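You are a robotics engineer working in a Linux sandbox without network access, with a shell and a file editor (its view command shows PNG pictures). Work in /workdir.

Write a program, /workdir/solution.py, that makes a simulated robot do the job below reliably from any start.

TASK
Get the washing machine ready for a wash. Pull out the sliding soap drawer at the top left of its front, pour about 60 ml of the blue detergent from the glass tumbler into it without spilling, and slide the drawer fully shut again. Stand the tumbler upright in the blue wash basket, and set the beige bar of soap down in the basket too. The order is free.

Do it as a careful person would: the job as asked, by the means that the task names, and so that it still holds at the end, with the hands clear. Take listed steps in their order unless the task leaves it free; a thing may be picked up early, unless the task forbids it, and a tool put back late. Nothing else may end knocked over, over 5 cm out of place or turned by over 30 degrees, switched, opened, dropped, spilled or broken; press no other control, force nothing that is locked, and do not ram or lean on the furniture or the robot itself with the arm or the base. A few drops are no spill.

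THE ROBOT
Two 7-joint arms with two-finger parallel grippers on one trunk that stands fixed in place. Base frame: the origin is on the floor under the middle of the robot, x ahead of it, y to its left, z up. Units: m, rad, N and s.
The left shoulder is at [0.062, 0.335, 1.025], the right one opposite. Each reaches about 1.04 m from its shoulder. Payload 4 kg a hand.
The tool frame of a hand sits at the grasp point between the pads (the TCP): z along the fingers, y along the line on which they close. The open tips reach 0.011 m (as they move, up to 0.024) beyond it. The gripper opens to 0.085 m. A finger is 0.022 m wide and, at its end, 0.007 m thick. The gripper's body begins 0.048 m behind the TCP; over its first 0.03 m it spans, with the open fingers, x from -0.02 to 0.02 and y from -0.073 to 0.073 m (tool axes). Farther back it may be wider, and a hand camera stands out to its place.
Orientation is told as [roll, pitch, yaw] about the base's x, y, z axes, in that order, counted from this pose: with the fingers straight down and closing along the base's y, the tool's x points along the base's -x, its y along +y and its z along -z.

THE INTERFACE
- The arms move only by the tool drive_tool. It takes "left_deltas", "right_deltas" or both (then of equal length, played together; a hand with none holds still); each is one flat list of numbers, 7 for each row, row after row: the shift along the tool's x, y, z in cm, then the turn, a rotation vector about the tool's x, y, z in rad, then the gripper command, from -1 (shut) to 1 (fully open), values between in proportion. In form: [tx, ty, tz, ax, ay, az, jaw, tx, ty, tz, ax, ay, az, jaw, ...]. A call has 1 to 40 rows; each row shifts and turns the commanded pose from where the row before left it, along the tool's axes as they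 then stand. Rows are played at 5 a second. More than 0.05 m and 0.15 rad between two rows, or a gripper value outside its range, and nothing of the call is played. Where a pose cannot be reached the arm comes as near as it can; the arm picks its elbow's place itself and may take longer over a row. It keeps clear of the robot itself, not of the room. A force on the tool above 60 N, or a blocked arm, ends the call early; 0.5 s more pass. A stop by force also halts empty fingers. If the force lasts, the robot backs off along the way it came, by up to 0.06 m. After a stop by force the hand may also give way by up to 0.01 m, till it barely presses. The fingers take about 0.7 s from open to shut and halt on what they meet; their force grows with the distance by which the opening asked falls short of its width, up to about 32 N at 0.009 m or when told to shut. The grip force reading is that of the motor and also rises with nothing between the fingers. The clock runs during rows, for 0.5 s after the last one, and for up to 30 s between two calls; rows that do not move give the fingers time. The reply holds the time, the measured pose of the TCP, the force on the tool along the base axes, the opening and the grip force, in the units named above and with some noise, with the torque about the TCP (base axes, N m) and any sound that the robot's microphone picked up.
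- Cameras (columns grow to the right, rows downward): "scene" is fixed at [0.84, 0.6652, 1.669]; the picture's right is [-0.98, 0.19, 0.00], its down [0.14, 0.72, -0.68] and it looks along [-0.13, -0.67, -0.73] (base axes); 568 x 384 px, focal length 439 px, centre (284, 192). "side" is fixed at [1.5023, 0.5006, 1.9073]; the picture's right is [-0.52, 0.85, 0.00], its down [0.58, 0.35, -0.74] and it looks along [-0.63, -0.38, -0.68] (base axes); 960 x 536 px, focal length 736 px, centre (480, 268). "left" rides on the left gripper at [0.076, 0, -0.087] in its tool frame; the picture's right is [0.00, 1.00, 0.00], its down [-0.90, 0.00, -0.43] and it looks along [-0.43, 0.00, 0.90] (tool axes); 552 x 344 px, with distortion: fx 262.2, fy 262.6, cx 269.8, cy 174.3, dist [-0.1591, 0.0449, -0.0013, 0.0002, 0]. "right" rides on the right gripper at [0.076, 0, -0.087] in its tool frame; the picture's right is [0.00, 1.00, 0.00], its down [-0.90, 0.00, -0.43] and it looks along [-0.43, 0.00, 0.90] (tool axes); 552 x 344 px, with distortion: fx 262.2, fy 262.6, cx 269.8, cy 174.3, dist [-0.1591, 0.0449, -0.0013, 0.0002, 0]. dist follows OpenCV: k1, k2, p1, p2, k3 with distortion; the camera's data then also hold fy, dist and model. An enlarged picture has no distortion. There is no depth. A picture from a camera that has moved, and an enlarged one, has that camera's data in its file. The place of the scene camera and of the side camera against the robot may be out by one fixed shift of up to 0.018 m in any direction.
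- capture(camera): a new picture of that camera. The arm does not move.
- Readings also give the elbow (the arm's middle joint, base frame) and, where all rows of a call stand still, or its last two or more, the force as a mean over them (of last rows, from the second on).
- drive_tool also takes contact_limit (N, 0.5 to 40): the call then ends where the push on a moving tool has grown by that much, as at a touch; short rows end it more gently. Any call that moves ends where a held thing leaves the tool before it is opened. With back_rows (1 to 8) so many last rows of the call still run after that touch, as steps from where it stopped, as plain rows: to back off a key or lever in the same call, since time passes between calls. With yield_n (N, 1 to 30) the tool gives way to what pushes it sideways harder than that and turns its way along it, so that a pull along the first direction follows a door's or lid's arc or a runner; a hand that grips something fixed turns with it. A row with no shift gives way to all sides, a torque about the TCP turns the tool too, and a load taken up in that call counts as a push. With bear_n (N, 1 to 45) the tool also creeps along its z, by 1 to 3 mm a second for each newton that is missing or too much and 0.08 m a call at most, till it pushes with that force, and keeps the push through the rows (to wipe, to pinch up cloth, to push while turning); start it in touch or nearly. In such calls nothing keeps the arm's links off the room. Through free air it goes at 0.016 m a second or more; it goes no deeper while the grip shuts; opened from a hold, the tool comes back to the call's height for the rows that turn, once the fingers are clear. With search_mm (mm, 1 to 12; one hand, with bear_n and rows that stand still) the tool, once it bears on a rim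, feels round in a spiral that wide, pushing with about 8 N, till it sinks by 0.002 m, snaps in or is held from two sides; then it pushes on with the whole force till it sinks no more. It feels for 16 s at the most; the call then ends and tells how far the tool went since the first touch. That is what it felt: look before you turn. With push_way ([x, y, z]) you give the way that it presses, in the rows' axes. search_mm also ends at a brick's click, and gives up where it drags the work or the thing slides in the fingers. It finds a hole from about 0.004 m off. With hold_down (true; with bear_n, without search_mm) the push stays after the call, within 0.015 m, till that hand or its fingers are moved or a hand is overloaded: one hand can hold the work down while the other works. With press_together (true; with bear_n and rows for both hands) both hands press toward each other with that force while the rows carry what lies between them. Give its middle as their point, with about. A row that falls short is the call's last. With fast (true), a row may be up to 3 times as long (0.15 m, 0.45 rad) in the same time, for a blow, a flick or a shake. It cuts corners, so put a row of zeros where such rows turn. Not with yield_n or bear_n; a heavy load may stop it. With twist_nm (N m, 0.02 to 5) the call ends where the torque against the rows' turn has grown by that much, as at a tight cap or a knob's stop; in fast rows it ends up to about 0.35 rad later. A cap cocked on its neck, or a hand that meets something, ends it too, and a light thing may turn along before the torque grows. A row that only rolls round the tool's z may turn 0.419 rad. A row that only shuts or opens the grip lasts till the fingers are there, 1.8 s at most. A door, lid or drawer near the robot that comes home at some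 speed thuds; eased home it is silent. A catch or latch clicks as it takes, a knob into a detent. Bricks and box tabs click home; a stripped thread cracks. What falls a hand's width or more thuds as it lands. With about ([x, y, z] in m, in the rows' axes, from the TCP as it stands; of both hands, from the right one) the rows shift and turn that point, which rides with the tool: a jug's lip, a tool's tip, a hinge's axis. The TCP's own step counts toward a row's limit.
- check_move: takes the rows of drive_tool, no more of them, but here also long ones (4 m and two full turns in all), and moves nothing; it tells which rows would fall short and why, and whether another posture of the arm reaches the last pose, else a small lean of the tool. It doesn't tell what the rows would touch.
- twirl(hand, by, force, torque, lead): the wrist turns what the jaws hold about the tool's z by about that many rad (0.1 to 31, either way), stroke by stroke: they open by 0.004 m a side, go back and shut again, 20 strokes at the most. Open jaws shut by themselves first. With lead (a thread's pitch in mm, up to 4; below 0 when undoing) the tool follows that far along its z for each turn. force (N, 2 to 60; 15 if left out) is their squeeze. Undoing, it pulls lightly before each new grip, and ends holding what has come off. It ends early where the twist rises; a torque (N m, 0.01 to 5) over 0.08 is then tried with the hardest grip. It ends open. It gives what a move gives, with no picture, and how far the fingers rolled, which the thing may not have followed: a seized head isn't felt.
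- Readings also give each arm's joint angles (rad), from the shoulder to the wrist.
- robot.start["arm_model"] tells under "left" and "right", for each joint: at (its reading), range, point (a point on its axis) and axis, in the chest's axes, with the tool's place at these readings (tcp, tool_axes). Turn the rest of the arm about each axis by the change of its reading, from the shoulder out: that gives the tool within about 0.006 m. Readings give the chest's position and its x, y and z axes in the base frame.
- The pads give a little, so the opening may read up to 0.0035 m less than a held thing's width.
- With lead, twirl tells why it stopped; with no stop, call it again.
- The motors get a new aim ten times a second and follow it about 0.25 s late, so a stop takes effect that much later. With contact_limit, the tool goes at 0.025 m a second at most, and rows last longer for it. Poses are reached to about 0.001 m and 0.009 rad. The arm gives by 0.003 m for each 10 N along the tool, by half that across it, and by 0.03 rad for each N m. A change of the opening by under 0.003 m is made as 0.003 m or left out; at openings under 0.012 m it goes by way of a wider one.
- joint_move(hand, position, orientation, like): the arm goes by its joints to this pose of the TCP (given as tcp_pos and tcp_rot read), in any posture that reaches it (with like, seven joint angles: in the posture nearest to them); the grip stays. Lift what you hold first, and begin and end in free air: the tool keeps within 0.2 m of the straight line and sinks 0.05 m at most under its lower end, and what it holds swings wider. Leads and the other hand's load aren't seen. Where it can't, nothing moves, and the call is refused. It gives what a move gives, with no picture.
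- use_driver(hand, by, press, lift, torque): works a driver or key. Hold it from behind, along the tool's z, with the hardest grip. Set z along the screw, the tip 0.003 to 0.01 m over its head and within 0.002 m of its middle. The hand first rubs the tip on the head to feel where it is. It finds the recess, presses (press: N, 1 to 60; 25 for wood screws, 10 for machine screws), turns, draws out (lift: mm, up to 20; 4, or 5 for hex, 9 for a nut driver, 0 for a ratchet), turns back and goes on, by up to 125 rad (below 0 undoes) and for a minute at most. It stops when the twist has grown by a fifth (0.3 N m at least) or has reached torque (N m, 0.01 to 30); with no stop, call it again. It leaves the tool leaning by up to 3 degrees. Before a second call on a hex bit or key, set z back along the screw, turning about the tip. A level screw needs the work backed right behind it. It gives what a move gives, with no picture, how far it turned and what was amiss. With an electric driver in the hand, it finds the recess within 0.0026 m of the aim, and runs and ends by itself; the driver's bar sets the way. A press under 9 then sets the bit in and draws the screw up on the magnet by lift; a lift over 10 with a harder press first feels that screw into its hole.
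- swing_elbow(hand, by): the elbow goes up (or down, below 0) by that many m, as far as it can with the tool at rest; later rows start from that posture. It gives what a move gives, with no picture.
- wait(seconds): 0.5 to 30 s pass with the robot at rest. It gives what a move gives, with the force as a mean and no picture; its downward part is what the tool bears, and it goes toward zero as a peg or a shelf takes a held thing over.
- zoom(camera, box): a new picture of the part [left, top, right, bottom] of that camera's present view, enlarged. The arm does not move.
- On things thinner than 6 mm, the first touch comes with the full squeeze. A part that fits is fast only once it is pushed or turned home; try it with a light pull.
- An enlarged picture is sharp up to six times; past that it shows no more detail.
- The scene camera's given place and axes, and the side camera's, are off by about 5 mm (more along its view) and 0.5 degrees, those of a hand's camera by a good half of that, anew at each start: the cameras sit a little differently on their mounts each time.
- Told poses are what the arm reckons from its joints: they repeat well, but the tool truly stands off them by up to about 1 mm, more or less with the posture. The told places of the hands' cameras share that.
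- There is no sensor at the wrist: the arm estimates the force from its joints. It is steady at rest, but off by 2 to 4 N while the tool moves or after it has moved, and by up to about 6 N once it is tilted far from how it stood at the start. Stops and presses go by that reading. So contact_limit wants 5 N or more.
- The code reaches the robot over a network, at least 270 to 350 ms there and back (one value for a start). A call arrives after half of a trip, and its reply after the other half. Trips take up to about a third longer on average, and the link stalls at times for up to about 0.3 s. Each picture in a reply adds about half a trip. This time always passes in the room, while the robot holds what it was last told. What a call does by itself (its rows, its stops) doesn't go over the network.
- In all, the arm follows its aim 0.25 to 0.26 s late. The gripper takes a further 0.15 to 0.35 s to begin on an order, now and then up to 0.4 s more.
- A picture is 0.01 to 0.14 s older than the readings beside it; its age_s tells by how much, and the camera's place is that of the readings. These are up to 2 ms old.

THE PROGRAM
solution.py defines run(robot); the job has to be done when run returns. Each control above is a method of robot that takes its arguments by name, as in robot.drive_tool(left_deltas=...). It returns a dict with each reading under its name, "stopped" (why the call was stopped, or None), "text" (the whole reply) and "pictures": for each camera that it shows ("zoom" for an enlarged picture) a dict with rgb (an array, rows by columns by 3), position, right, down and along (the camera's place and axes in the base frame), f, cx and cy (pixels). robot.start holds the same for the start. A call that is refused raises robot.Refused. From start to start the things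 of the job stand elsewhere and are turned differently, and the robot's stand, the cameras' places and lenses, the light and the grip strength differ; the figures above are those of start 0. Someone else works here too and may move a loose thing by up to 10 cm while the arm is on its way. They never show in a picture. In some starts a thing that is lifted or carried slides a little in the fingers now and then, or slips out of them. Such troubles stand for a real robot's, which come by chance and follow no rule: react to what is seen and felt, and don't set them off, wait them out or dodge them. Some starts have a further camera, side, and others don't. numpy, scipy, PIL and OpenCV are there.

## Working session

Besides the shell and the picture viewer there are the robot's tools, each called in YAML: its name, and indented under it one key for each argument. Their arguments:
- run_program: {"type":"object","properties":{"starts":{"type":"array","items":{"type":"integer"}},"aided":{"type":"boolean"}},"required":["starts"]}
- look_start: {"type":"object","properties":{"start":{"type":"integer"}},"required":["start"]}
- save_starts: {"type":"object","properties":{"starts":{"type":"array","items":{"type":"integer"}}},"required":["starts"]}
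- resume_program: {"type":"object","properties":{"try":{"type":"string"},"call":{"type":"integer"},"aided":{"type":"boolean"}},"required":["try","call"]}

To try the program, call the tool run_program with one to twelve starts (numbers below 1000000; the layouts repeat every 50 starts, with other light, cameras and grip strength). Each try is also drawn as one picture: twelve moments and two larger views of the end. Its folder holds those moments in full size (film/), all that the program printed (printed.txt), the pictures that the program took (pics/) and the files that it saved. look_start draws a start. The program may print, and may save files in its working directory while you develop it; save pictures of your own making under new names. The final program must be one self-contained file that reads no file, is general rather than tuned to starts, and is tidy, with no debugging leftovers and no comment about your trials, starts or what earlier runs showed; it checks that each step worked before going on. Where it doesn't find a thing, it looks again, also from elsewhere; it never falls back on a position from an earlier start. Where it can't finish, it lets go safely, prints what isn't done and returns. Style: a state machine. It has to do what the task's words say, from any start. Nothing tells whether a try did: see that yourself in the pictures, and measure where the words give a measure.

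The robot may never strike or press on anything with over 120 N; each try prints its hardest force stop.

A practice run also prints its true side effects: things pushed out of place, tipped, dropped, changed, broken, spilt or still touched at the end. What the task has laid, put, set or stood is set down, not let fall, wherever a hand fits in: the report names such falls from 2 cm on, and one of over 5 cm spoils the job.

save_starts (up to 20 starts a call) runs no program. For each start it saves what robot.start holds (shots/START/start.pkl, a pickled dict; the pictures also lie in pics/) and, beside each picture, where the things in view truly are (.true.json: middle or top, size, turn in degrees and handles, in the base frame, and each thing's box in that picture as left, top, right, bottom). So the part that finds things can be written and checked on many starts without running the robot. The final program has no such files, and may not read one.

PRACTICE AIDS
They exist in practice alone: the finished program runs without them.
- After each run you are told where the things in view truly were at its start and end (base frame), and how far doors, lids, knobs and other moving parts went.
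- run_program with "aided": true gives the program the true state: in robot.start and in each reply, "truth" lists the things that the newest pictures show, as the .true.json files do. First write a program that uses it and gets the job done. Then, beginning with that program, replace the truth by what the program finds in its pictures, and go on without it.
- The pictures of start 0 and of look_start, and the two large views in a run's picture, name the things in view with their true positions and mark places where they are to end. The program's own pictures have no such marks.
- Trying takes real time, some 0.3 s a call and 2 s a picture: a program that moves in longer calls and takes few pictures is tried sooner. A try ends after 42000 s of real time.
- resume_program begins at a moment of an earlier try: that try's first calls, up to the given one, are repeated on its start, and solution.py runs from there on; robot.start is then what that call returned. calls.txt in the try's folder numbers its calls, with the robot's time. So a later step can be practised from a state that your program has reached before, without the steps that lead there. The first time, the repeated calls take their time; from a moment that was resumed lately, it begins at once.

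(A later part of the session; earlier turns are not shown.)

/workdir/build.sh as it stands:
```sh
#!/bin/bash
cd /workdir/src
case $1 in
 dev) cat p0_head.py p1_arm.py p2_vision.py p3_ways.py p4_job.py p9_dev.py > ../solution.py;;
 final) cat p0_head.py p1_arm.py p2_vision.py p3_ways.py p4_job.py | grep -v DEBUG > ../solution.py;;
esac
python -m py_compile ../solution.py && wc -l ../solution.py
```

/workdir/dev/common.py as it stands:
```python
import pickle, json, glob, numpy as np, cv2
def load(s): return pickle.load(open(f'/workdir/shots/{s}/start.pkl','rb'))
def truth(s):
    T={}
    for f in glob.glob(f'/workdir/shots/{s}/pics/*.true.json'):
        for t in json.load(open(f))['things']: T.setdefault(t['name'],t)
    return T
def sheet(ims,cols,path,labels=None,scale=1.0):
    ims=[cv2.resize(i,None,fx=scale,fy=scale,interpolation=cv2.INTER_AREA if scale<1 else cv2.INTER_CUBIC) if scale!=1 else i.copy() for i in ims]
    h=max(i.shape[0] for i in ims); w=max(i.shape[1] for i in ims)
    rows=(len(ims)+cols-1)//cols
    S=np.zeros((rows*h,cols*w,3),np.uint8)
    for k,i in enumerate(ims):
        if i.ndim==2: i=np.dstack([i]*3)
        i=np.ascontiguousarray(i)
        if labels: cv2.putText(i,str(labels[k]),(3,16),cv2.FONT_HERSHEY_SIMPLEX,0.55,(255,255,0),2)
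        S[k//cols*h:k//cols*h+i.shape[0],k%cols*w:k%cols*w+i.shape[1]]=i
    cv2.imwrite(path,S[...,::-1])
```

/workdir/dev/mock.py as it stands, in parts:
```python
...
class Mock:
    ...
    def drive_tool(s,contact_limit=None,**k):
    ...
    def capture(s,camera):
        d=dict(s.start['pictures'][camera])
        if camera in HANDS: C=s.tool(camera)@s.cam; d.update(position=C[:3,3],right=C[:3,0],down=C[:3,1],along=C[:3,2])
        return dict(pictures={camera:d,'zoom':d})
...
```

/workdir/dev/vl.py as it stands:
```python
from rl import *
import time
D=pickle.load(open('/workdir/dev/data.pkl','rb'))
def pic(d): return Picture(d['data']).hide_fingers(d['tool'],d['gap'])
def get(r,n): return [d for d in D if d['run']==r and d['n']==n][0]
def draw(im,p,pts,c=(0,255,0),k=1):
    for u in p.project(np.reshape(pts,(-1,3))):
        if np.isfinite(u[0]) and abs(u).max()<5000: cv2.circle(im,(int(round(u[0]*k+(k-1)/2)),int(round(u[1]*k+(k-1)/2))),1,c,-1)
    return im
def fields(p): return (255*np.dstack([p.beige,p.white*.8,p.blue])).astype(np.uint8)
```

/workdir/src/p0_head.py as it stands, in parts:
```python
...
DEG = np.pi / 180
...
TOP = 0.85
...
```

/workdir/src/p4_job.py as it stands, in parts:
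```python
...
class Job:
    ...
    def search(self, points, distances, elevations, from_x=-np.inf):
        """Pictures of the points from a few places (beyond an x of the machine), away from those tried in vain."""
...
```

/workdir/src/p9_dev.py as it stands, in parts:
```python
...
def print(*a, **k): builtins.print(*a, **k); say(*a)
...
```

```bash
cd /workdir; cat src/p2_vision.py
```

```text
# --------------------------------------------------------------------------- seeing

class Picture:
    """A picture and its camera.  Its fields are logarithms, counted from the whitest surface in it."""

    def __init__(self, data):
        axes = np.column_stack([data["right"], data["down"], data["along"]])
        self.pose = shift(*data["position"])
        self.pose[:3, :3] = Rotation.from_matrix(axes).as_matrix()
        self.focal = np.array([data["f"], data.get("fy", data["f"])])
        self.centre = np.array([data["cx"], data["cy"]]) - 0.5
        self.dist = np.zeros(5) if data.get("dist") is None else np.array(data["dist"])
        red, green, blue = np.log(np.moveaxis(data["rgb"], 2, 0).astype(np.float32) + 8)
        light, warm = (red + 2 * green + blue) / 4, cv2.GaussianBlur(red - blue, (0, 0), 0.7)
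        bright = (light >= np.percentile(light, 95) - 0.35) & (warm >= min(-0.15, warm.max()))
        balance = np.clip(np.percentile(warm[bright], 15), -0.15, 0.35) if bright.any() else 0.0
        self.light, self.warm = light - np.percentile(light, 95), warm - np.float32(balance)
        self.blue = ramp(-self.warm, 0.12, 0.4) * ramp(self.light, -2.4, -1.9)
        self.white = ramp(self.light, -1.0, -0.45) * ramp(np.abs(self.warm), 0.26, 0.1)
        red_hue = ramp(cv2.GaussianBlur(green - (red + blue) / 2, (0, 0), 0.7), -0.05, -0.2)
        shade = 0.6 * np.minimum(self.light, 0)         # shadows on the white top are warm, too
        self.beige = ramp(self.warm + shade, 0.05, 0.32) * (1 - red_hue)
        self.hidden = np.zeros(light.shape, np.uint8)

    def project(self, points):
        """Columns and rows; not a number for points behind the camera."""
        local = (points - place_of(self.pose)) @ self.pose[:3, :3]
        xy = local[..., :2] / np.where(local[..., 2:] > 0.01, local[..., 2:], np.nan)
        k1, k2, p1, p2, k3 = self.dist
        r2 = (xy ** 2).sum(-1, keepdims=True)
        xy = xy * (1 + r2 * (k1 + r2 * (k2 + r2 * k3)) + 2 * (xy @ (p2, p1))[..., None]) + r2 * (p2, p1)
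        return xy * self.focal + self.centre

    def hide(self, points):
        """Take the hull of the points for unknown."""
        pixels = self.project(points)
        pixels = np.clip(pixels[np.isfinite(pixels[:, 0])], -5000, 5000).astype(np.int32)
        if len(pixels) > 2:
            cv2.fillConvexPoly(self.hidden, cv2.convexHull(pixels), 1)
        return self

    def hide_fingers(self, tool, gap):
        tip, inner = tip_reach(gap), gap / 2 - 0.001
        parts = [(0.012, (inner, inner + 0.012), (tip - 0.04, tip + 0.001)),
                 (0.015, (inner + 0.002, inner + 0.024), (tip - 0.052, tip - 0.036)),
                 (0.019, (0.7 * inner, inner + 0.028), (-0.08, tip - 0.055))]
        for side, (x, y, z) in itertools.product((-1, 1), parts):
            self.hide(apply(tool, list(itertools.product((-x, x), side * np.array(y), z))))
        return self

    def layer(self, field, blur=0.0):
        """A field ready for reading: blurred, and not a number where the view is hidden."""
        field = cv2.GaussianBlur(field, (0, 0), blur) if blur else field
        return np.where(self.hidden, np.nan, field)

    def read(self, layer, points):
        pixels = np.nan_to_num(self.project(points), nan=-9.0)
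        return map_coordinates(layer, [pixels[..., 1], pixels[..., 0]], order=1, cval=np.nan)

    def beside(self, layer, points, tangents, reach):
        """The layer `reach` metres to the left and to the right of a curve, as the camera sees it."""
        left = reach * unit(np.cross(tangents, points - place_of(self.pose)))
        return self.read(layer, points + left), self.read(layer, points - left)

    def pixel_size(self, point):
        return norm(point - place_of(self.pose)) / self.focal[0]

    def box_round(self, points, margin):
        pixels = self.project(points)
        low, high = np.nanmin(pixels, 0), np.nanmax(pixels, 0)
        box = [*(low - margin * (high - low) / 2), *(high + margin * (high - low) / 2)]
        return [int(v) for v in np.clip(box, 0, 2 * self.hidden.shape[::-1])]


def ramp(values, zero, one):
    return np.clip((values - zero) / (one - zero), 0, 1)


def in_plain_view(points):
    """Whether points in a hand camera's frame lie in its picture, beside the fingers."""
    x, y = np.moveaxis(points[..., :2] / np.maximum(points[..., 2:], 1e-6), -1, 0)
    return (np.abs(x) < 0.95) & (y > -0.6) & (y < np.where(np.abs(x) < 0.28, 0.55, 0.15))


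def known_mean(values, weights=1.0, least=0.0):
    """Mean over the last axis of the values that are known; those lacking from a share `least` count as zero."""
    weights = np.broadcast_to(weights, values.shape)
    known = np.maximum((weights * np.isfinite(values)).sum(-1), least * weights.sum(-1))
    return np.nansum(weights * values, -1) / np.maximum(known, 1e-9)


def climb(score, pose, x=0.0, y=0.0, z=0.0, yaw=0.0, halvings=3):
    """The best pose near a first one, by ever smaller steps in its own frame; and its score."""
    steps = dict(x=x, y=y, z=z, yaw=yaw)
    o = options(**{name: (0.0, -step, step) if step else (0.0,) for name, step in steps.items()})
    for size in 0.5 ** np.arange(halvings + 1):
        moves = shift(size * o.x, size * o.y, size * o.z) @ turn("z", size * o.yaw)
        for _ in range(10):
            scores = score(pose @ moves)
            pose = pose @ moves[scores.argmax()]
            if not scores.argmax():
                break
    return pose, scores.max()


def best_apart(poses, scores, count, distance, angle=np.inf):
    """The best few poses that are not near each other."""
    scores, picks = np.array(scores), []
    while len(picks) < count and len(scores) and scores.max() > -np.inf:
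        picks.append(poses[scores.argmax()])
        far, turned = apart(poses, picks[-1])
        scores[(far < distance) & (turned < angle)] = -np.inf
    return picks


def in_batches(score, poses):
    return np.concatenate([np.zeros(0)] + [score(poses[i:i + 2000]) for i in range(0, len(poses), 2000)])


def line(a, b, count):
    """Points along a straight edge, and their tangents."""
    return np.linspace(a, b, count), np.tile(np.subtract(b, a), (count, 1))


def circle(radius, z, count=48):
    angle = np.arange(count) * 2 * np.pi / count
    ring = np.column_stack([np.cos(angle), np.sin(angle), np.zeros(count)])
    return radius * ring + (0, 0, z), np.cross((0, 0, 1), ring)


def joined(*curves):
    return tuple(np.concatenate(part) for part in zip(*curves))


def sides(picture, layer, poses, curve, reach):
    """The layer to the left and to the right of a curve (points, tangents) on a thing at these poses."""
    tangents = curve[1] @ np.swapaxes(poses[..., :3, :3], -1, -2)
    return picture.beside(layer, apply(poses, curve[0]), tangents, reach)


def on_the_top(world, step, margin):
    """Level poses all over the machine's top, at the height of what a thing there stands on."""
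    o = options(x=np.arange(TOP_X[0] + margin, TOP_X[1] - margin, step),
                y=np.arange(TOP_Y[0] + margin, TOP_Y[1] - margin, step))
    spots = place_of(world.machine @ shift(o.x, o.y, TOP))
    inside = world.basket is not None and world.basket_distance(spots)[1] < 0
    return shift(spots[:, 0], spots[:, 1], TOP + BASKET_FLOOR * inside)


def facing_as(before, pose):
    """Of the two ways round of a symmetric thing, the one nearer to how it stood before."""
    turned = before is not None and abs(wrap(yaw_of(pose) - yaw_of(before))) > np.pi / 2
    return pose @ turn("z", np.pi * turned)


# ---- the machine

def top_edges():
    """The top's edges, each with the top on its left: right, back, left, front."""
    (front, back), (right, left) = TOP_X, TOP_Y
    return [line((front + 0.02, right, TOP), (back - 0.02, right, TOP), 24),
            line((back, right + 0.02, TOP), (back, left - 0.02, TOP), 24),
            line((back - 0.02, left, TOP), (front + 0.02, left, TOP), 24),
            line((front, left - 0.02, TOP), (front, right + 0.02, TOP), 24)]


def lattice(xs, ys, zs):
    return np.array(list(itertools.product(xs, ys, zs)))


def find_machine_roughly(pictures):
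    """The machine as a white top with the basket on it, between the white sink, the tiled wall and a dark table."""
    middle = np.array([np.mean(TOP_X), np.mean(TOP_Y), 0])
    depth, width = np.linspace(*np.add(TOP_X, (0.025, -0.025)), 6), np.linspace(*np.add(TOP_Y, (0.025, -0.025)), 6)
    parts = [(lattice(depth, width, [TOP]), lambda p: 2 * np.maximum(p.white, p.blue) - 1.6),
             (lattice(depth[1:5], (0.25, 0.35), [TOP]), lambda p: p.white - 0.5),
             (lattice([0.6], width, (1.0, 1.1)), lambda p: ramp(p.light, -1.1, -0.6) * ramp(p.warm, 0.05, 0.15) - 0.5),
             (lattice(depth[1:5], (-0.56, -0.64), [TOP]), lambda p: ramp(p.light, -0.4, -0.9) - 0.5)]
    points, tangents = joined(*top_edges()[:2])
    edges = points[::2] - middle, tangents[::2]

    def scorer(reach):
        blurs = [0.4 * reach / p.pixel_size(np.array([0.6, 0, TOP])) for p in pictures]
        areas = [(p, p.layer(look(p), blur), area - middle) for p, blur in zip(pictures, blurs) for area, look in parts]
        whites = [(p, p.layer(p.white + 0.5 * p.blue, blur)) for p, blur in zip(pictures, blurs)]
        return lambda poses: (
            sum(known_mean(p.read(layer, apply(poses, area)), least=1) for p, layer, area in areas)
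            + sum(known_mean(np.subtract(*sides(p, layer, poses, edges, reach)) - 0.1, least=1) for p, layer in whites))

    spots = lattice(np.arange(-0.3, 1.3, 0.04), np.arange(-1.1, 1.1, 0.04), [TOP + 0.04])
    blue = sum(np.nan_to_num(p.read(p.layer(p.blue, 0.035 * p.focal[0]), spots)) for p in pictures)
    if blue.max() < 0.4:
        return None
    spots = spots[norm(spots - spots[blue.argmax()]) < 0.42]
    poses = planar(spots[:, :1], spots[:, 1:2], np.arange(0, 360, 7.5) * DEG).reshape(-1, 4, 4)
    poses = poses[place_of(inv(poses))[:, 0] < -middle[0]]
    firsts = best_apart(poses, in_batches(scorer(0.04), poses), 8, 0.1, 20 * DEG)
    fine = scorer(0.025)
    fits = [climb(fine, first, 0.02, 0.02, yaw=3 * DEG) for first in firsts]
    pose, score = max(fits, key=lambda fit: fit[1])
    DEBUG.append([score] + [max([0] + [f[1] for f in fits if apart(f[0], pose)[0] > 0.08 or apart(f[0], pose)[1] > 0.3])])
    return pose @ shift(*-middle) if score > 0.8 else None


def find_machine(picture, rough):
    """The machine by the front and side edges of its top, seen from above."""
    right, _, left, front = top_edges()
    middle = shift(0.12, np.mean(TOP_Y))
    edges = [(points - place_of(middle), tangents) for points, tangents in (right, left, front)]

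    def scorer(reach):
        layer = picture.layer(picture.white + np.maximum(picture.light, -1.2), 0.5 * reach / picture.pixel_size(place_of(rough) + (0, 0, TOP)))
        return lambda poses: np.array([known_mean(np.clip(np.subtract(*sides(picture, layer, poses, edge, reach)), -0.3, 1.2), least=0.3) for edge in edges])

    o = options(x=np.arange(-7, 8) * 0.012, y=np.arange(-7, 8) * 0.012, yaw=np.arange(-15, 16, 2.5) * DEG)
    poses = rough @ middle @ planar(o.x, o.y, o.yaw)
    coarse = scorer(0.012)
    pose = poses[in_batches(lambda p: coarse(p).sum(0), poses).argmax()]
    for reach in (0.006, 0.0025):
        fine = scorer(reach)
        pose, _ = climb(lambda p: fine(p).sum(0), pose, reach, reach, yaw=3 * reach)
    DEBUG.append(scorer(0.006)(pose[None]).ravel())
    return pose @ inv(middle) if scorer(0.006)(pose[None]).min() > 0.35 else None


# ---- the basket

def rounded_rectangle(half, radius, z, count=64):
    """Points and tangents, evenly spread."""
    ring = circle(radius, z, 64)[0]
    points = ring + np.sign(ring + 1e-9) * (half[0] - radius, half[1] - radius, 0)
    run = np.r_[0, np.cumsum(norm(np.diff(points, axis=0, append=points[:1])))]
    at = np.arange(count) * run[-1] / count
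    points = np.column_stack([np.interp(at, run[:-1], column, period=run[-1]) for column in points.T])
    return points, np.roll(points, -1, 0) - np.roll(points, 1, 0)


def find_basket(picture, world, glimpse=False):
    """The basket by the outlines of its blue rim and floor plate.  With `glimpse`, a small part of it will do."""
    rim = rounded_rectangle(np.subtract(BASKET_RIM, BASKET_TUBE), BASKET_CORNER, BASKET_HEIGHT - BASKET_TUBE)
    plate = rounded_rectangle(BASKET_BASE, 0.002, BASKET_FLOOR / 2)
    body = np.concatenate([rim[0][::2], lattice(np.linspace(-0.12, 0.12, 6), np.linspace(-0.08, 0.08, 4), [BASKET_FLOOR])])
    outward = unit(np.cross(rim[1], (0, 0, 1))) - (0, 0, 0.17)
    pixel = picture.pixel_size(place_of(world.machine @ shift(0.35, -0.2, TOP + 0.05)))

    def evidence(poses, layer, reach):
        """For points of the model, how much the picture speaks for them: 1 at the most."""
        from_inside = ((place_of(inv(poses) @ picture.pose)[:, None] - rim[0]) * outward).sum(-1) < 0
        on, off = (sides(picture, layer, poses, rim, max(BASKET_TUBE + s * reach, 0))[1] for s in (-1, 1))
        return np.concatenate([np.where(from_inside, on - off, np.nan),
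                               np.subtract(*sides(picture, layer, poses, plate, reach)),
                               picture.read(layer, apply(poses, body)) - 0.8], 1)

    def scorer(reach):
        layer = picture.layer(picture.blue, 0.35 * reach / pixel)
        return lambda poses: np.nansum(evidence(poses, layer, reach), 1)

    spots = on_the_top(SimpleNamespace(machine=world.machine, basket=None), 0.02, 0.07)
    poses = (spots[:, None] @ turn("z", np.arange(0, 180, 9) * DEG)).reshape(-1, 4, 4)
    fits = best_apart(poses, in_batches(scorer(0.018), poses), 6, 0.04, 20 * DEG)
    fits += [] if world.basket is None else [world.basket]
    for reach in (0.008, 0.003):
        score = scorer(reach)
        fits = [climb(lambda p: score(p) - ((p[:, 2, 3] - TOP) / 0.007) ** 2, pose, reach, reach, reach / 2, yaw=6 * reach, halvings=2)[0] for pose in fits]
    scores = score(np.array(fits))
    if world.basket is not None:
        scores *= 1 - 0.3 * np.sin(yaw_of(np.array(fits)) - yaw_of(world.basket)) ** 2
    pose = fits[scores.argmax()]
    on = picture.read(picture.layer(picture.blue), apply(pose, rim[0]))
    DEBUG.append(np.r_[scores.max(), 100 * np.isfinite(on).mean(), 100 * known_mean(on), 1000 * (pose[2, 3] - TOP)].round())
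    least_score, least_seen = (15, 0.2) if glimpse else (35, 0.55)
    if scores.max() < least_score or np.isfinite(on).mean() < least_seen or known_mean(on) < 0.5:
        return None
    return facing_as(world.basket, planar(*place_of(pose)[:2], yaw_of(pose), TOP))


# ---- the soap

def soap_outline(size):
    return lattice((-0.5, 0.5), (-0.5, 0.5), (0, 1)) * size


def soap_score(picture, size, reach, pixel):
    """A function that tells how well the soap's outline at given poses parts beige from the rest."""
    half, layer = np.array(size) / 2, picture.layer(picture.beige, max(0.5 * reach / pixel, 0.5))
    points, tangents, normals = [], [], []
    for axis, a, b in itertools.product(range(3), (-1, 1), (-1, 1)):
        one, other = a * np.eye(3)[axis - 1], b * np.eye(3)[axis - 2]
        for along in np.linspace(0.007 - half[axis], half[axis] - 0.007, int(size[axis] / 0.007)):
            points.append((one + other) * (half - 0.0005) + along * np.eye(3)[axis] + (0, 0, half[2]))
            tangents.append(np.cross(one, other))
            normals.append((one, other))
    points, tangents, normals = np.array(points), np.array(tangents), np.array(normals)
    core = lattice((-0.5, 0, 0.5), (-0.5, 0.5), (0.6, 1.4)) * half

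    def score(poses):
        to_eye = place_of(inv(poses) @ picture.pose)[:, None] - points
        facing = np.einsum("pni,nki->pnk", to_eye, normals) > 0
        outline = facing[..., 0] * 1.0 - facing[..., 1]
        step = outline * np.subtract(*sides(picture, layer, poses, (points, tangents), reach))
        filled = picture.read(layer, apply(poses, core))
        return known_mean(step, np.abs(outline), 0.4) + known_mean(np.minimum(filled - 0.8, 0), least=0.5)
    return score


def fit_soap(picture, size, poses, **freedom):
    """The soap's pose, setting out from the likeliest of the given ones; and how plainly it shows."""
    pixel = picture.pixel_size(np.median(place_of(poses), 0) + (0, 0, size[2]))
    coarse, middling, fine = (soap_score(picture, size, reach, pixel) for reach in (0.007, 0.003, 0.0012))
    fits = []
    for pose in best_apart(poses, in_batches(coarse, poses), 3, 0.015, 30 * DEG):
        pose, _ = climb(middling, pose, halvings=1, **freedom)
        pose, _ = climb(fine, pose, halvings=2, **{name: step / 3 for name, step in freedom.items()})
        fits.append((pose, middling(pose[None])[0]))
    return max(fits, key=lambda fit: fit[1])


def find_soap(picture, world):
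    """The soap's pose, and its length, width and height as it lies."""
    spots = on_the_top(world, 0.01, 0.015)
    beige = picture.read(picture.layer(picture.beige, 2), place_of(spots) + (0, 0, 0.02))
    poses = (spots[beige > 0.6, None] @ turn("z", np.arange(0, 180, 15) * DEG)).reshape(-1, 4, 4)
    if not len(poses):
        return None, world.soap_size
    a, b, c = SOAP
    fits = [(*fit_soap(picture, size, poses, x=0.004, y=0.004, yaw=6 * DEG), size) for size in (SOAP, (a, c, b), (b, c, a))]
    pose, score, size = max(fits, key=lambda fit: fit[1] + 0.2 * (fit[2] == world.soap_size))
    DEBUG.append(np.array([f[1] for f in fits]))
    return (facing_as(world.soap, pose), size) if score > 0.5 else (None, world.soap_size)


def find_held_soap(picture, soap, size):
    """The soap between the fingers: where it is thought to be, or else slid from there."""
    o = options(x=np.arange(-6, 7) * 0.004, z=np.arange(-8, 6) * 0.004)
    pose, score = fit_soap(picture, size, soap @ shift(o.x, 0, o.z), x=0.003, y=0.002, z=0.004)
    DEBUG.append(np.array([score]))
    return pose if score > 0.35 else None


# ---- the tumbler

def tumbler_outline():
    return np.concatenate([circle(radius, z, 24)[0] for radius, z in zip(TUMBLER_RADII, (0, TUMBLER_HEIGHT))])


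def fit_rim(picture, rims):
    """The rim, a thin dark ring, setting out from the likeliest of the given poses; and how plainly it shows."""
    ring = circle(RIM_RADIUS, 0.0, 56)

    def disc(radius):
        return cv2.getStructuringElement(cv2.MORPH_ELLIPSE, (2 * int(round(radius)) + 1,) * 2)

    def roughly(pixel, slack):
        light = cv2.GaussianBlur(picture.light, (0, 0), max(0.0003 / pixel, 0.5))
        thin = np.tanh(cv2.morphologyEx(light, cv2.MORPH_BLACKHAT, disc(max(0.0025 / pixel, 2))) / 0.4)
        layer = picture.layer(cv2.dilate(thin, disc(slack / pixel)), slack / pixel)
        reach = max(0.0025, 2.2 * pixel) + 2.5 * slack
        return lambda poses: known_mean(picture.read(layer, apply(poses, ring[0]))
                                        - np.mean(sides(picture, layer, poses, ring, reach), 0), least=0.6)

    def closely(pixel):
        layer, reach = picture.layer(picture.light * max(3, pixel / 0.00033), max(0.0004 / pixel, 0.5)), max(0.0022, 2 * pixel)
        return lambda poses: known_mean(np.tanh((np.minimum(*sides(picture, layer, poses, ring, reach))
                                                     - picture.read(layer, apply(poses, ring[0])))), least=0.6)

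    scores = in_batches(roughly(picture.pixel_size(np.median(place_of(rims), 0)), 0.0011), rims)
    fits = []
    for rim in best_apart(rims, scores, 6, 0.006):
        pixel = picture.pixel_size(place_of(rim))
        rim, _ = climb(roughly(pixel, 0.0007), rim, 0.002, 0.002, 0.002, halvings=1)
        fits.append(climb(closely(pixel), rim, 0.001, 0.001, 0.001))
    DEBUG.append(np.array([max(f[1] for f in fits), max([0] + [f[1] for f in fits if apart(f[0], max(fits, key=lambda fit: fit[1])[0])[0] > 0.012])]))
    return max(fits, key=lambda fit: fit[1])


def find_tumbler(picture, world, enlarge):
    """The upright tumbler by its rim, seen from well above, over a dark pool of detergent.

    enlarge(picture, points) gives a closer look at a rim that shows faintly.
    """
    light = picture.layer(picture.light, 1)
    pools = np.array([circle(0.014, z, 8)[0] for z in (0.018, 0.028, 0.038, 0.048)])

    def likely(rims):
        dark = picture.read(light, place_of(rims)[:, None, None] + pools - (0, 0, TUMBLER_HEIGHT)) < -0.5
        return (unit(place_of(picture.pose) - place_of(rims))[:, 2] > 0.42) & (dark.mean(2).max(1) > 0.7)

    anywhere = on_the_top(world, 0.0025, 0.02) @ shift(z=TUMBLER_HEIGHT)
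    anywhere = anywhere[likely(anywhere)]
    near = anywhere[:0]
    if world.tumbler is not None:
        near = anywhere[norm((place_of(anywhere) - place_of(world.tumbler))[:, :2]) < 0.015]
    for rims in filter(len, (near, anywhere)):
        rim, score = fit_rim(picture, rims)
        if 0.07 < score < 0.45:
            o = options(x=np.arange(-9, 10) * 0.002, y=np.arange(-9, 10) * 0.002)
            rims = shift(*place_of(rim)[:2], world.ground(rim)) @ shift(o.x, o.y, TUMBLER_HEIGHT)
            DEBUG_first = score
            rim, score = fit_rim(enlarge(picture, apply(rim, tumbler_outline() - (0, 0, TUMBLER_HEIGHT))), rims)
            DEBUG[-1] = np.r_[DEBUG[-1], DEBUG_first]
        height = rim[2, 3] - TUMBLER_HEIGHT - world.ground(rim)
        DEBUG[-1] = np.r_[DEBUG[-1], 1000 * height]
        if score > 0.3 and abs(height) < 0.02 and likely(rim[None])[0]:
            return shift(*place_of(rim)[:2], world.ground(rim))
    return None


def find_level(picture, tumbler):
    """The height of the detergent over the tumbler's foot, by the far edge of its surface under the rim."""
    o = options(x=np.arange(-4, 5) * 0.0015, y=np.arange(-4, 5) * 0.0015)
    rim, score = fit_rim(picture, tumbler @ shift(o.x, o.y, TUMBLER_HEIGHT))
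    if score < 0.3:
        return None
    rim = planar(*place_of(rim)[:2], bearing(place_of(picture.pose), place_of(rim)), place_of(rim)[2])
    for point in apply(rim, circle(RIM_RADIUS, 0.0, 96)[0]):
        picture.hide(point + lattice(*[(-0.0014, 0.0014)] * 3))
    points, tangents = circle(1.0, 0.0, 120)
    far = points[:, 0] > 0.25
    levels = np.arange(TUMBLER_FLOOR, TUMBLER_HEIGHT - 0.006, 0.0002)
    edges = inner_radius(levels)[:, None, None] * points[far] + place_of(shift(z=levels - TUMBLER_HEIGHT))[:, None]
    inside, outside = sides(picture, picture.layer(picture.light, 1.0), rim, (edges, tangents[far]), 0.0008)
    scores = known_mean(np.tanh((outside - inside) / 0.6), least=0.6)
    top = (scores > 0.7 * scores.max()) & (np.abs(levels - levels[scores.argmax()]) < 0.003)
    DEBUG.append((rim, score, levels, scores))
    return np.average(levels[top], weights=scores[top]) if scores.max() > 0.25 else None


def find_held_tumbler(picture, tumbler):
    """The tumbler between the fingers: where it is thought to be, or else slid from there."""
    for x, z in ((np.arange(-2, 3), np.arange(-3, 4)), (np.arange(-7, 8), np.arange(-12, 5))):
        o = options(x=x * 0.002, y=(-0.002, 0, 0.002), z=z * 0.002)
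        rim, score = fit_rim(picture, tumbler @ shift(o.x, o.y, o.z + TUMBLER_HEIGHT))
        if score > 0.3:
            return rim @ shift(z=-TUMBLER_HEIGHT)
    return None
DEBUG=[]; SZ=3
```

```bash
cd /workdir; ls runs/016_start60; tail -n 45 runs/016_start60/detail.txt | cut -c1-170 | head -30; echo; grep -n -B6 -A3 "slipped" runs/016_start71/detail.txt | cut -c1-150
```

```text
calls.txt
detail.txt
film
film.png
log.pkl
pics
printed.txt
solution.py
   #207 tumbler none [-0.09  0.    0.13 -0.12]
find_things: not to be found: tumbler
== #207 t=469 wall=3374 recover
== #208 t=472 wall=3377 find_things
   #209 basket [ 0.873 -0.252] 20 moved 2 [52. 62. 85. -1.]
   #210 tumbler none [ 0.13  0.05  0.21 15.25]
   plan right cost 7.5 hd 60 dip 45
   #218 tumbler none [-0.02  0.    0.11  2.75]
   plan left cost 7.1 hd -30 dip 25
   #226 tumbler none [0.01 0.01 0.14 3.62]
   plan right cost 7.7 hd 105 dip 25
   #236 tumbler none [-0.03  0.    0.16  1.  ]
   plan left cost 9.2 hd 15 dip 35
   #247 tumbler none [-0.01  0.    0.1  -4.5 ]
find_things: not to be found: tumbler
== #247 t=553 wall=3590 recover
== #248 t=556 wall=3593 find_things
   #249 basket [ 0.873 -0.255] 20 moved 5 [ 70. 100.  88.  -5.]
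   #250 tumbler none [-0.01  0.    0.11 -6.  ]
   plan left cost 9.9 hd 0 dip 45
   #253 tumbler none [ -0.04   0.     0.18 -19.38]
   plan right cost 9.9 hd 60 dip 35
   #261 tumbler none [-0.02  0.    0.2  -0.25]
   plan right cost 11.8 hd 60 dip 45
   #264 tumbler none [ 0.1   0.1   0.15 23.37]
   plan left cost 11.3 hd -30 dip 35
   #272 tumbler none [ 0.01  0.    0.15 -5.13]
find_things: not to be found: tumbler
== #272 t=600 wall=3711 recover
== #273 t=603 wall=3714 find_things

19-   #23 tumbler none [ 0.06  0.02 -8.  ]
20-   #25 soap [ 0.612 -0.169] 67 moved 1 [0.82 0.45 0.68]
21-   #27 soap [ 0.612 -0.168] 66 moved 1 [0.82 0.52 0.78]
22-   #30 in hand [-12.   1.  18.] [0.73] gap 0.0525 F 7
23-   #32 in hand [-0. -1. -0.] [0.78] gap 0.0525 F 7
24-   #33 t=80 stop: stopped in row 7 (right hand): the held thing left the tool; the comma F=[1.9, 0.1, 1.6]
25:take_for_basket: the soap has slipped from the fingers
26-== #34 t=82 wall=178 recover
27-== #36 t=85 wall=184 find_things
28-   #37 basket none [56. 44. 95. -1.]
--
37-   #49 tumbler none [ 0.05  0.01 -0.75]
38-   #51 soap [ 0.622 -0.166] 72 moved 0 [0.75 0.43 0.66]
39-   #53 soap [ 0.622 -0.166] 72 moved 0 [0.74 0.53 0.74]
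40-   #56 in hand [-14.  -5.  19.] [0.59] gap 0.0525 F 7
41-   #58 in hand [-8.  2. -2.] [0.85] gap 0.0525 F 8
42-   #59 t=129 stop: stopped in row 6 (left hand): the held thing left the tool; the comman F=[2.5, 0.3, -0.4]
43:take_for_basket: the soap has slipped from the fingers
44-== #60 t=131 wall=290 recover
45-== #62 t=135 wall=296 find_things
46-   #63 basket none [0. 0. 0. 0.]
--
56-   #79 tumbler none [0.05 0.04 3.13]
57-   #81 soap [ 0.621 -0.176] 76 moved 1 [0.75 0.5  0.84]
58-   #83 soap [ 0.621 -0.175] 75 moved 2 [0.75 0.45 0.74]
59-   #86 in hand [-8. -2. 10.] [0.77] gap 0.0525 F 7
60-   #88 in hand [-0. -1.  0.] [0.77] gap 0.0525 F 7
61-   #89 t=188 stop: stopped in row 8 (left hand): the held thing left the tool; the comman F=[1.9, 0.4, -1.4]
62:take_for_basket: the soap has slipped from the fingers
63-== #90 t=190 wall=422 recover
64-== #92 t=194 wall=429 find_things
65-   #93 basket none [0. 0. 0. 0.]
```

```bash
cd /workdir; cat dev/rl.py; cat dev/x3.py; grep -n -B12 -A3 "slipped" runs/016_start60/detail.txt | cut -c1-170;  grep -n -B6 -A1 "slipped" runs/016_start62/detail.txt runs/015_start64/detail.txt | cut -c1-170
```

```text
import sys,pickle,glob,warnings
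from common import *
warnings.simplefilter('ignore')
exec(''.join(open(f'/workdir/src/{n}.py').read() for n in ('p0_head','p1_arm','p2_vision','p3_ways')))
np.set_printoptions(precision=3,suppress=True,linewidth=200)
def rundir(r): return glob.glob(f'/workdir/runs/{int(r):03d}_*')[0] if isinstance(r,int) else glob.glob('/workdir/runs/%03d_start%s'%(int(r.split('_')[0]),r.split('_')[1]))[0]
def runlog(r): return pickle.load(open(rundir(r)+'/log.pkl','rb'))
class Fake:
    def __init__(s,st): s.start=st
def state_at(r,n):
    L=runlog(r); e=[e for e in L['log'] if e['n']==n][0]; w=World(); vars(w).update(e['world']); m=Mover(Fake(L['start']),w); m.reading=e['reading']; m.aim={h:m.pose(h) for h in HANDS}
    return L,e,w,m
def pics_of(r,pred=lambda e:True):
    L=runlog(r); files=sorted(f for f in glob.glob(rundir(r)+'/pics/*.png') if '/000_' not in f); out=[]
    es=[e for e in L['log'] if e['call'] in('capture','zoom')]
    assert len(es)==len(files),(len(es),len(files))
    for e,f in zip(es,files):
        if pred(e): out.append((e,dict(list(e['pics'].values())[0],rgb=np.ascontiguousarray(cv2.imread(f)[...,::-1]))))
    return out
from vl import *
def look(r,ns):
    out=[]
    for e,p in pics_of(r,lambda e:e['n'] in ns):
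        im=cv2.resize(p['rgb'],(552,344)); cv2.putText(im,f"{r} #{e['n']}",(4,16),0,.5,(0,255,0),1); out.append(im)
    return out
ims=[]
for a in sys.argv[1:]:
    r,ns=a.split(':'); ims+=look(r,[int(n) for n in ns.split(',')])
ims+=[ims[0]*0]*(-len(ims)%3)
cv2.imwrite('a.png',np.vstack([np.hstack(ims[i:i+3]) for i in range(0,len(ims),3)])[...,::-1])
70-   #120 t=291 stop: stopped in row 17 (left hand): the force on the tool changed by as muc F=[-0.1, 6.0, 0.5]
71-   #120 heard click
72-   touch True tips at 0.0001
73-== #121 t=295 wall=1932 take_for_basket
74-   plan right cost 0.1 hd 60 dip 45
75-   #128 tumbler [ 0.725 -0.032] 0 moved 5 [ 0.96  0.   -5.75]
76-   #128 basket none [41. 36. 98.  1.]
77-   #130 tumbler [ 0.725 -0.033] 0 moved 1 [ 0.99  0.   -4.88]
78-   #132 tumbler [ 0.724 -0.033] 0 moved 1 [ 0.99  0.   -4.25]
79-   #135 in hand [-3.  1.  2.] [0.99 0.  ] gap 0.0616 F 22
80-   #137 in hand [ 0. -0.  0.] [0.98 0.36] gap 0.0616 F 23
81-   #138 t=329 stop: stopped in row 7 (right hand): the held thing left the tool; the comma F=[3.4, 2.2, -0.7]
82:take_for_basket: the tumbler has slipped from the fingers
83-== #139 t=331 wall=2157 recover
84-== #141 t=335 wall=2317 find_things
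85-   #142 basket [ 0.879 -0.255] 20 moved 9 [48. 59. 82. -3.]
runs/016_start62/detail.txt-23-   #30 in hand [-0. -0. -0.] [0.69] gap 0.0528 F 7
runs/016_start62/detail.txt-24-   #32 in hand [-1. -0.  0.] [0.7] gap 0.0528 F 7
runs/016_start62/detail.txt-25-== #32 t=73 wall=161 stow
runs/016_start62/detail.txt-26-   plan right cost 0.0 hd 40 dip 55
runs/016_start62/detail.txt-27-   #33 t=76 stop: stopped in row 6 (right hand): the held thing left the tool; the comma F=[-2.2, 0.9, -2.5]
runs/016_start62/detail.txt-28-   #33 heard thud
runs/016_start62/detail.txt:29:stow: the soap has slipped from the fingers
runs/016_start62/detail.txt-30-== #34 t=78 wall=173 recover
--
runs/015_start64/detail.txt-25-   #30 tumbler none [-0.02  0.   -6.63]
runs/015_start64/detail.txt-26-   #32 soap [ 0.34  -0.519] 90 moved 2 [0.8  0.46 0.7 ]
runs/015_start64/detail.txt-27-   #34 soap [ 0.34  -0.519] 90 moved 0 [0.81 0.39 0.72]
runs/015_start64/detail.txt-28-   #37 in hand [-2.  3.  6.] [0.47] gap 0.0520 F 12
runs/015_start64/detail.txt-29-   #39 in hand [ 0.  0. -0.] [0.48] gap 0.0515 F 12
runs/015_start64/detail.txt-30-   #40 t=102 stop: stopped in row 5 (right hand): the held thing left the tool; the comma F=[0.2, -1.4, 0.3]
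runs/015_start64/detail.txt:31:take_for_basket: the soap has slipped from the fingers
runs/015_start64/detail.txt-32-== #41 t=104 wall=184 recover
```

```bash
cd /workdir; grep -n "in hand\|plan .* cost\|== .* \(take\|stow\|pour\|gauge\)" runs/016_start71/detail.txt | cut -c1-110 | sed -n 1,80p
```

```text
3:   plan left cost 0.7 hd 81 dip 70
4:   plan right cost 0.3 hd -49 dip 70
7:   plan right cost 0.1 hd 0 dip 70
13:   plan left cost 0.4 hd -45 dip 35
15:== #18 t=46 wall=101 take_for_basket
16:   plan right cost 3.3 hd 66 dip 38
22:   #30 in hand [-12.   1.  18.] [0.73] gap 0.0525 F 7
23:   #32 in hand [-0. -1. -0.] [0.78] gap 0.0525 F 7
31:   plan right cost 0.3 hd 45 dip 35
33:== #41 t=92 wall=203 take_for_basket
34:   plan left cost 2.6 hd -108 dip 38
40:   #56 in hand [-14.  -5.  19.] [0.59] gap 0.0525 F 7
41:   #58 in hand [-8.  2. -2.] [0.85] gap 0.0525 F 8
49:   plan right cost 0.4 hd 30 dip 35
52:== #71 t=151 wall=337 take_for_basket
53:   plan left cost 1.5 hd -104 dip 45
59:   #86 in hand [-8. -2. 10.] [0.77] gap 0.0525 F 7
60:   #88 in hand [-0. -1.  0.] [0.77] gap 0.0525 F 7
68:   plan right cost 0.4 hd 30 dip 35
72:   plan left cost 2.3 hd 48 dip 22
75:== #117 t=256 wall=550 take_to_pour
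76:   plan right cost 0.4 hd 30 dip 20
84:   #132 in hand [-1. -1.  0.] [0.68 0.  ] gap 0.0598 F 23
85:   #134 in hand [-0.  0.  0.] [0.66 0.11] gap 0.0598 F 24
86:   #136 in hand [-0.  0.  0.] [0.54 0.  ] gap 0.0598 F 24
87:== #136 t=294 wall=629 pour
88:   plan right cost 0.1 hd 29 dip 56
89:   #138 in hand [ 0.  0. -0.] [0.49 0.  ] gap 0.0598 F 24
90:   #140 in hand [-1.  1.  2.] [0.62 0.  ] gap 0.0598 F 24
91:   #142 in hand [ 0. -0. -0.] [0.54 0.  ] gap 0.0598 F 24
92:   #144 in hand [-1.  0.  1.] [0.48 0.  ] gap 0.0598 F 24
93:   #147 in hand [-0. -1.  0.] [0.62 0.  ] gap 0.0598 F 24
94:== #150 t=337 wall=1337 gauge
95:   #151 in hand [-1. -0.  1.] [0.58 0.  ] gap 0.0598 F 23
96:   plan right cost 0.1 hd 15 dip 20
97:   plan left cost 0.3 hd -30 dip 45
98:   #153 in hand [-0. -0.  0.] [0.5 0. ] gap 0.0598 F 24
103:   plan right cost 1.0 hd 24 dip 40
106:== #165 t=382 wall=2080 take_for_basket
107:   plan left cost 2.0 hd -104 dip 45
113:   #182 in hand [-8. -3. 11.] [0.77] gap 0.0525 F 8
114:   #184 in hand [-0. -1. -0.] [0.77] gap 0.0525 F 8
115:   #186 in hand [-1. -1.  3.] [0.57] gap 0.0525 F 8
116:== #186 t=424 wall=2218 stow
117:   plan left cost 0.6 hd -20 dip 45
118:   #188 in hand [-7.  4. 11.] [0.72] gap 0.0525 F 8
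120:   plan left cost 0.1 hd 0 dip 45
121:   #191 in hand [  4.  -2. -11.] [0.68] gap 0.0525 F 8
123:   plan left cost 0.2 hd 0 dip 45
124:   #194 in hand [-4. -2. 10.] [0.77] gap 0.0525 F 9
126:   plan left cost 0.1 hd 0 dip 45
127:   #197 in hand [-0. -0.  1.] [0.76] gap 0.0525 F 8
130:== #203 t=462 wall=2361 take_for_basket
131:   plan left cost 0.3 hd -45 dip 32
136:   #215 in hand [-5. -1.  2.] [0.99 0.  ] gap 0.0612 F 23
137:   #217 in hand [0. 0. 1.] [0.99 0.38] gap 0.0612 F 23
138:   #219 in hand [-0. -1.  0.] [0.74 0.  ] gap 0.0612 F 23
139:== #219 t=493 wall=2463 stow
140:   plan left cost 1.7 hd -30 dip 32
141:   #221 in hand [ 0.  1. -0.] [0.8 0. ] gap 0.0612 F 22
```

```bash
cd /workdir; for r in runs/015_* runs/016_*; do echo $r; grep "in hand" $r/detail.txt | python3 -c "
import sys,re
first=True
for l in sys.stdin:
    m=re.search(r'#(\d+) in hand \[([^\]]*)\] (\[[^\]]*\]) gap (\S+) F (\S+)',l)
    if not m: print('   ',l.strip()); continue
    v=[float(x) for x in m.group(2).split()]
    if max(abs(v[0]),abs(v[2]))>=3: print('  ',m.group(1),v,m.group(3),m.group(4),m.group(5),end=';')
print()
"; done | cut -c1-600
```

```text
runs/015_start50
   32 [-4.0, -1.0, 8.0] [0.78] 0.0520 10;   75 [-3.0, -1.0, 1.0] [0.39 0.  ] 0.0595 40;
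runs/015_start53
   41 [-8.0, -6.0, 12.0] [0.83] 0.0528 9;   70 [-6.0, -5.0, 8.0] [0.74] 0.0531 9;   74 [-2.0, -0.0, 4.0] [0.76] 0.0528 8;   76 [1.0, 0.0, -3.0] [0.77] 0.0528 8;   165 [-3.0, -5.0, 3.0] [0.97 0.  ] 0.0621 25;
runs/015_start55
   29 [-3.0, -2.0, 7.0] [0.77] 0.0529 8;   169 [-3.0, 1.0, 3.0] [0.98 0.34] 0.0607 22;
runs/015_start64
   37 [-2.0, 3.0, 6.0] [0.47] 0.0520 12;   74 [-1.0, 3.0, 6.0] [0.69] 0.0520 11;   133 [3.0, 1.0, -1.0] [0.61 0.  ] 0.0577 32;   176 [3.0, 2.0, -2.0] [0.94 0.42] 0.0616 32;   182 [4.0, -1.0, 4.0] [0.88 0.06] 0.0608 30;
runs/015_start81
   23 [-3.0, 1.0, 12.0] [0.89] 0.0528 8;   43 [-3.0, 1.0, 12.0] [0.88] 0.0528 8;   57 [-3.0, 1.0, 11.0] [0.88] 0.0528 7;   63 [-3.0, -1.0, 5.0] [0.91] 0.0528 7;   108 [-1.0, 0.0, 3.0] [0.62 0.  ] 0.0596 25;   142 [-2.0, -1.0, 3.0] [0.98 0.  ] 0.0612 25;   148 [1.0, 0.0, 4.0] [0.96 0.  ] 0.0600 22;
runs/015_start98
   31 [-7.0, -1.0, 8.0] [0.63] 0.0524 10;
runs/016_start51
   25 [-6.0, -0.0, 11.0] [0.77] 0.0520 10;   75 [-1.0, 0.0, 3.0] [0.78 0.  ] 0.0584 42;
runs/016_start56
   29 [-3.0, -2.0, 9.0] [0.8] 0.0519 11;   88 [3.0, -0.0, 1.0] [0.67 0.  ] 0.0584 34;   92 [1.0, -0.0, 7.0] [0.61 0.  ] 0.0584 33;   94 [1.0, 0.0, -3.0] [0.37 0.  ] 0.0575 31;   110 [-3.0, 0.0, 3.0] [0.52 0.  ] 0.0573 38;   114 [-10.0, 1.0, -5.0] [0.33 0.2 ] 0.0584 37;
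runs/016_start58
   115 [-4.0, 1.0, 1.0] [0.57 0.  ] 0.0572 36;   123 [-2.0, 1.0, 3.0] [0.81 0.  ] 0.0572 36;   127 [-2.0, 1.0, 3.0] [0.53 0.  ] 0.0572 36;   130 [-2.0, 1.0, 3.0] [0.67 0.  ] 0.0572 35;   164 [4.0, -5.0, -2.0] [0.98 0.34] 0.0612 36;
runs/016_start60
   41 [-8.0, 2.0, 10.0] [0.64] 0.0528 8;   86 [-5.0, 0.0, 2.0] [0.57 0.  ] 0.0592 23;   98 [-1.0, 1.0, 3.0] [0.59 0.  ] 0.0592 22;   101 [-1.0, 1.0, 3.0] [0.67 0.  ] 0.0592 23;   135 [-3.0, 1.0, 2.0] [0.99 0.  ] 0.0616 22;
runs/016_start62
   28 [-2.0, 1.0, 6.0] [0.69] 0.0528 7;   48 [-1.0, 1.0, 3.0] [0.82] 0.0528 6;   92 [-3.0, -3.0, 2.0] [0.61 0.  ] 0.0584 22;
runs/016_start69
   26 [-3.0, 1.0, 6.0] [0.84] 0.0520 12;   32 [0.0, 0.0, -4.0] [0.84] 0.0520 12;
runs/016_start71
   30 [-12.0, 1.0, 18.0] [0.73] 0.0525 7;   56 [-14.0, -5.0, 19.0] [0.59] 0.0525 7;   58 [-8.0, 2.0, -2.0] [0.85] 0.0525 8;   86 [-8.0, -2.0, 10.0] [0.77] 0.0525 7;   182 [-8.0, -3.0, 11.0] [0.77] 0.0525 8;   186 [-1.0, -1.0, 3.0] [0.57] 0.0525 8;   188 [-7.0, 4.0, 11.0] [0.72] 0.0525 8;   191 [4.0, -2.0, -11.0] [0.68] 0.0525 8;   194 [-4.0, -2.0, 10.0] [0.77] 0.0525 9;   215 [-5.0, -1.0, 2.0] [0.99 0.  ] 0.0612 23;
runs/016_start87
   27 [-1.0, -3.0, 4.0] [0.66] 0.0524 11;   33 [-2.0, 2.0, 4.0] [0.73] 0.0524 11;   86 [-0.0, -0.0, 3.0] [0.56 0.  ] 0.0588 37;
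```

```bash
cd /workdir/dev; cat > g1.py <<'E'
from rl import *
import os
for d in sorted(glob.glob('/workdir/runs/01[56]_*')):
    L=pickle.load(open(d+'/log.pkl','rb'))['log']; out=[]; prev=None
    for e in L:
        h=e['held']
        if h and not prev:
            g=h['grip']; out.append(f"{h['name'][0]}#{e['n']} x{1000*g[0,3]:.0f} z{1000*g[2,3]:.0f} dip{-np.arcsin(g[2,2])/DEG:.0f} F{e['reading'][e['hand']+'_gripper_force']:.0f}")
        if 'left the tool' in (e['reading'].get('stopped') or '') and e['call']=='drive_tool':
            out[-1]+=f" SLIP z{1000*(e['reading'][e['hand']+'_tcp_pos'][2]-TOP-h['grip'][2,3]):.0f}"
        prev=h
    print(os.path.basename(d),' | '.join(out))
E
python g1.py; cat ../runs/016_start60/printed.txt | head -20; grep -n -i "slid\|slip" ../runs/016_start60/calls.txt | head
```

```text
015_start50 s#32 x0 z38 dip38 F10 | t#75 x-5 z54 dip20 F40 | t#125 x-4 z57 dip27 F39
015_start53 s#41 x0 z30 dip38 F9 | s#70 x0 z30 dip38 F9 | t#115 x-5 z54 dip20 F26 | t#165 x-4 z77 dip45 F25
015_start55 s#29 x0 z30 dip45 F8 | t#73 x-5 z54 dip20 F22 | t#169 x-4 z77 dip45 F22
015_start64 s#37 x0 z30 dip55 F12 SLIP z75 | s#74 x0 z30 dip65 F11 | t#133 x-5 z54 dip20 F32 | t#176 x-4 z66 dip32 F32
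015_start81 s#23 x0 z30 dip65 F8 | s#43 x-0 z30 dip65 F8 | s#57 x-0 z30 dip65 F7 | t#98 x-5 z54 dip20 F25 | t#142 x-4 z66 dip32 F25
015_start98 s#31 x0 z38 dip38 F10 | t#105 x-5 z54 dip20 F28 | t#154 x-4 z66 dip32 F29
016_start51 s#25 x0 z38 dip38 F10 | t#67 x-5 z54 dip20 F42 | t#115 x-4 z66 dip32 F43
016_start56 s#29 x0 z30 dip55 F11 | t#73 x-5 z54 dip20 F38 | t#110 x-5 z54 dip20 F38 | t#128 x-5 z54 dip20 F39 | t#178 x-4 z73 dip38 F39
016_start58 s#70 x0 z30 dip55 F10 | t#115 x-5 z54 dip20 F36 | t#164 x-4 z77 dip45 F36
016_start60 s#41 x-0 z38 dip32 F8 | t#86 x-5 z54 dip20 F23 | t#135 x-4 z77 dip45 F22 SLIP z96
016_start62 s#28 x0 z30 dip55 F7 SLIP z140 | s#48 x-17 z30 dip55 F6 | t#92 x-5 z54 dip20 F22 | t#143 x-3 z77 dip55 F22
016_start69 s#26 x-18 z30 dip45 F12 | t#72 x-5 z54 dip20 F43 | t#128 x-4 z77 dip45 F44
016_start71 s#30 x0 z38 dip38 F7 SLIP z95 | s#56 x0 z38 dip38 F7 SLIP z77 | s#86 x0 z30 dip45 F7 SLIP z110 | t#132 x-5 z54 dip20 F23 | s#182 x-0 z30 dip45 F8 | t#215 x-4 z66 dip32 F23
016_start87 s#27 x0 z30 dip55 F11 | t#71 x-5 z54 dip20 F39 | t#117 x-4 z66 dip32 F38
98 ml in the tumbler, 0 ml poured
38 ml in the tumbler, 60 ml poured
   #138 t=329 stop: stopped in row 7 (right hand): the held thing left the tool; the comma F=[3.4, 2.2, -0.7]
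take_for_basket: the tumbler has slipped from the fingers
find_things: not to be found: tumbler
find_things: not to be found: tumbler
find_things: not to be found: tumbler
find_things: not to be found: tumbler
find_things: not to be found: tumbler
Not done: the tumbler does not stand in the basket
== end #310 t=683 wall=3923
```

```bash
cd /workdir; sed -n 128,142p runs/016_start60/calls.txt | cut -c1-200; cat > solution.py <<'E'
import numpy as np
from scipy.spatial.transform import Rotation
def run(robot):
    r = robot.start
    R = Rotation.from_euler("xyz", r["right_tcp_rot"]).as_matrix() @ np.diag([-1., 1, -1])
    up = R.T @ [0, 0, 1.]
    print(r["right_tcp_pos"], r["right_finger_gap"])
    for i in range(13):
        r = robot.drive_tool(right_deltas=[*map(float, up), 0, 0, 0, -1])
        print(i, round(r["t"], 1), r["right_tcp_pos"][2], r["right_finger_gap"], r["right_gripper_force"], r["right_contact_force"], r["stopped"], r.get("heard"))
        robot.capture(camera="right")
        if r["right_finger_gap"] < 0.04: break
E
```

```text
128 312.5 s capture
129 316.1 s drive_tool
130 316.5 s capture
131 318.7 s drive_tool
132 319.0 s capture
133 322.3 s drive_tool
134 324.2 s drive_tool
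135 324.6 s capture
136 326.4 s drive_tool
137 326.7 s capture
138 329.1 s drive_tool
139 330.9 s wait
140 332.6 s drive_tool
141 334.6 s drive_tool
142 334.9 s capture
```

resume_program:
  try: "016_start60"
  call: 137

```text
start 60: the program ran to its end; ended at 333 s after 8 calls; force stops 0; side effects: none; picture: runs/017_start60/film.png
truly, at the start (base frame, m): washing machine soap drawer middle [0.836, 0.133, 0.77], slid to 0.0 (shut 0.0, open 0.2); detergent tumbler middle [0.848, 0.094, 0.895], turned 33.0 degrees; wash basket middle [0.874, -0.255, 0.905], turned 20.0 degrees; laundry soap middle [0.588, -0.132, 0.87], turned -96.0 degrees
truly, at the end (base frame, m): washing machine soap drawer middle [0.836, 0.133, 0.77], slid to 0.0 (shut 0.0, open 0.2); detergent tumbler middle [0.726, -0.039, 0.895], turned 19.0 degrees; wash basket middle [0.874, -0.255, 0.905], turned 20.0 degrees; laundry soap middle [0.84, -0.284, 0.874], turned -35.0 degrees; washing machine program dial middle [0.644, 0.07, 0.776], turned to -0.0 degrees (shut 0.0, open 315.0); washing machine power button middle [0.54, -0.045, 0.76], slid to -0.0 (shut 0.0, open 0.002); washing machine start button middle [0.466, -0.119, 0.76], slid to -0.0 (shut 0.0, open 0.002)
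truly, parts that move: washing machine soap drawer slides from 0 (shut) to 200 (open) mm: 0 at the start, 0 to 169.3 on the way, 0 at the end; pepper roaster lid turns from 0 (shut) to 100 (open) degrees: -0 at the start, -0 to -0 on the way, -0 at the end; pepper roaster dial turns from 0 (shut) to 180 (open) degrees: 0 at the start, 0 to 0 on the way, 0 at the end; washing machine program dial turns from 0 (shut) to 315 (open) degrees: -0 at the start, -0 to -0 on the way, -0 at the end; washing machine start button slides from 0 (shut) to 2 (open) mm: -0 at the start, -0 to -0 on the way, -0 at the end; washing machine power button slides from 0 (shut) to 2 (open) mm: -0 at the start, -0 to -0 on the way, -0 at the end; washing machine door turns from 0 (shut) to 130 (open) degrees: 0 at the start, 0 to 0 on the way, 0 at the end
[0.7212, -0.0332, 0.941] 0.0616
0 327.9 0.9517 0.0616 22.7 [0.1, 0.3, -2.0] None None
1 329.4 0.9603 0.0616 22.5 [1.8, 2.1, -0.6] None None
2 330.9 0.9732 0.0616 0.1 [-0.3, 2.4, 0.9] None None
3 332.2 0.9745 0.0 18.3 [2.2, 0.4, -0.1] stopped in row 1 (right hand): the held thing left the tool; the commanded pose is now the measured one None
```

```bash
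cd /workdir; ./build.sh dev; ls runs/017_start60/pics; python3 -c "
import cv2,glob,numpy as np
f=sorted(glob.glob('runs/017_start60/pics/*right*.png'))[-4:]
ims=[cv2.imread(x) for x in f]
cv2.imwrite('dev/a.png',np.vstack([np.hstack(ims[:2]),np.hstack(ims[2:])]))"
```

```text
2022 ../solution.py
172_right.json
172_right.png
174_right.json
174_right.png
176_right.json
176_right.png
178_right.json
178_right.png
180_right.json
180_right.png
```

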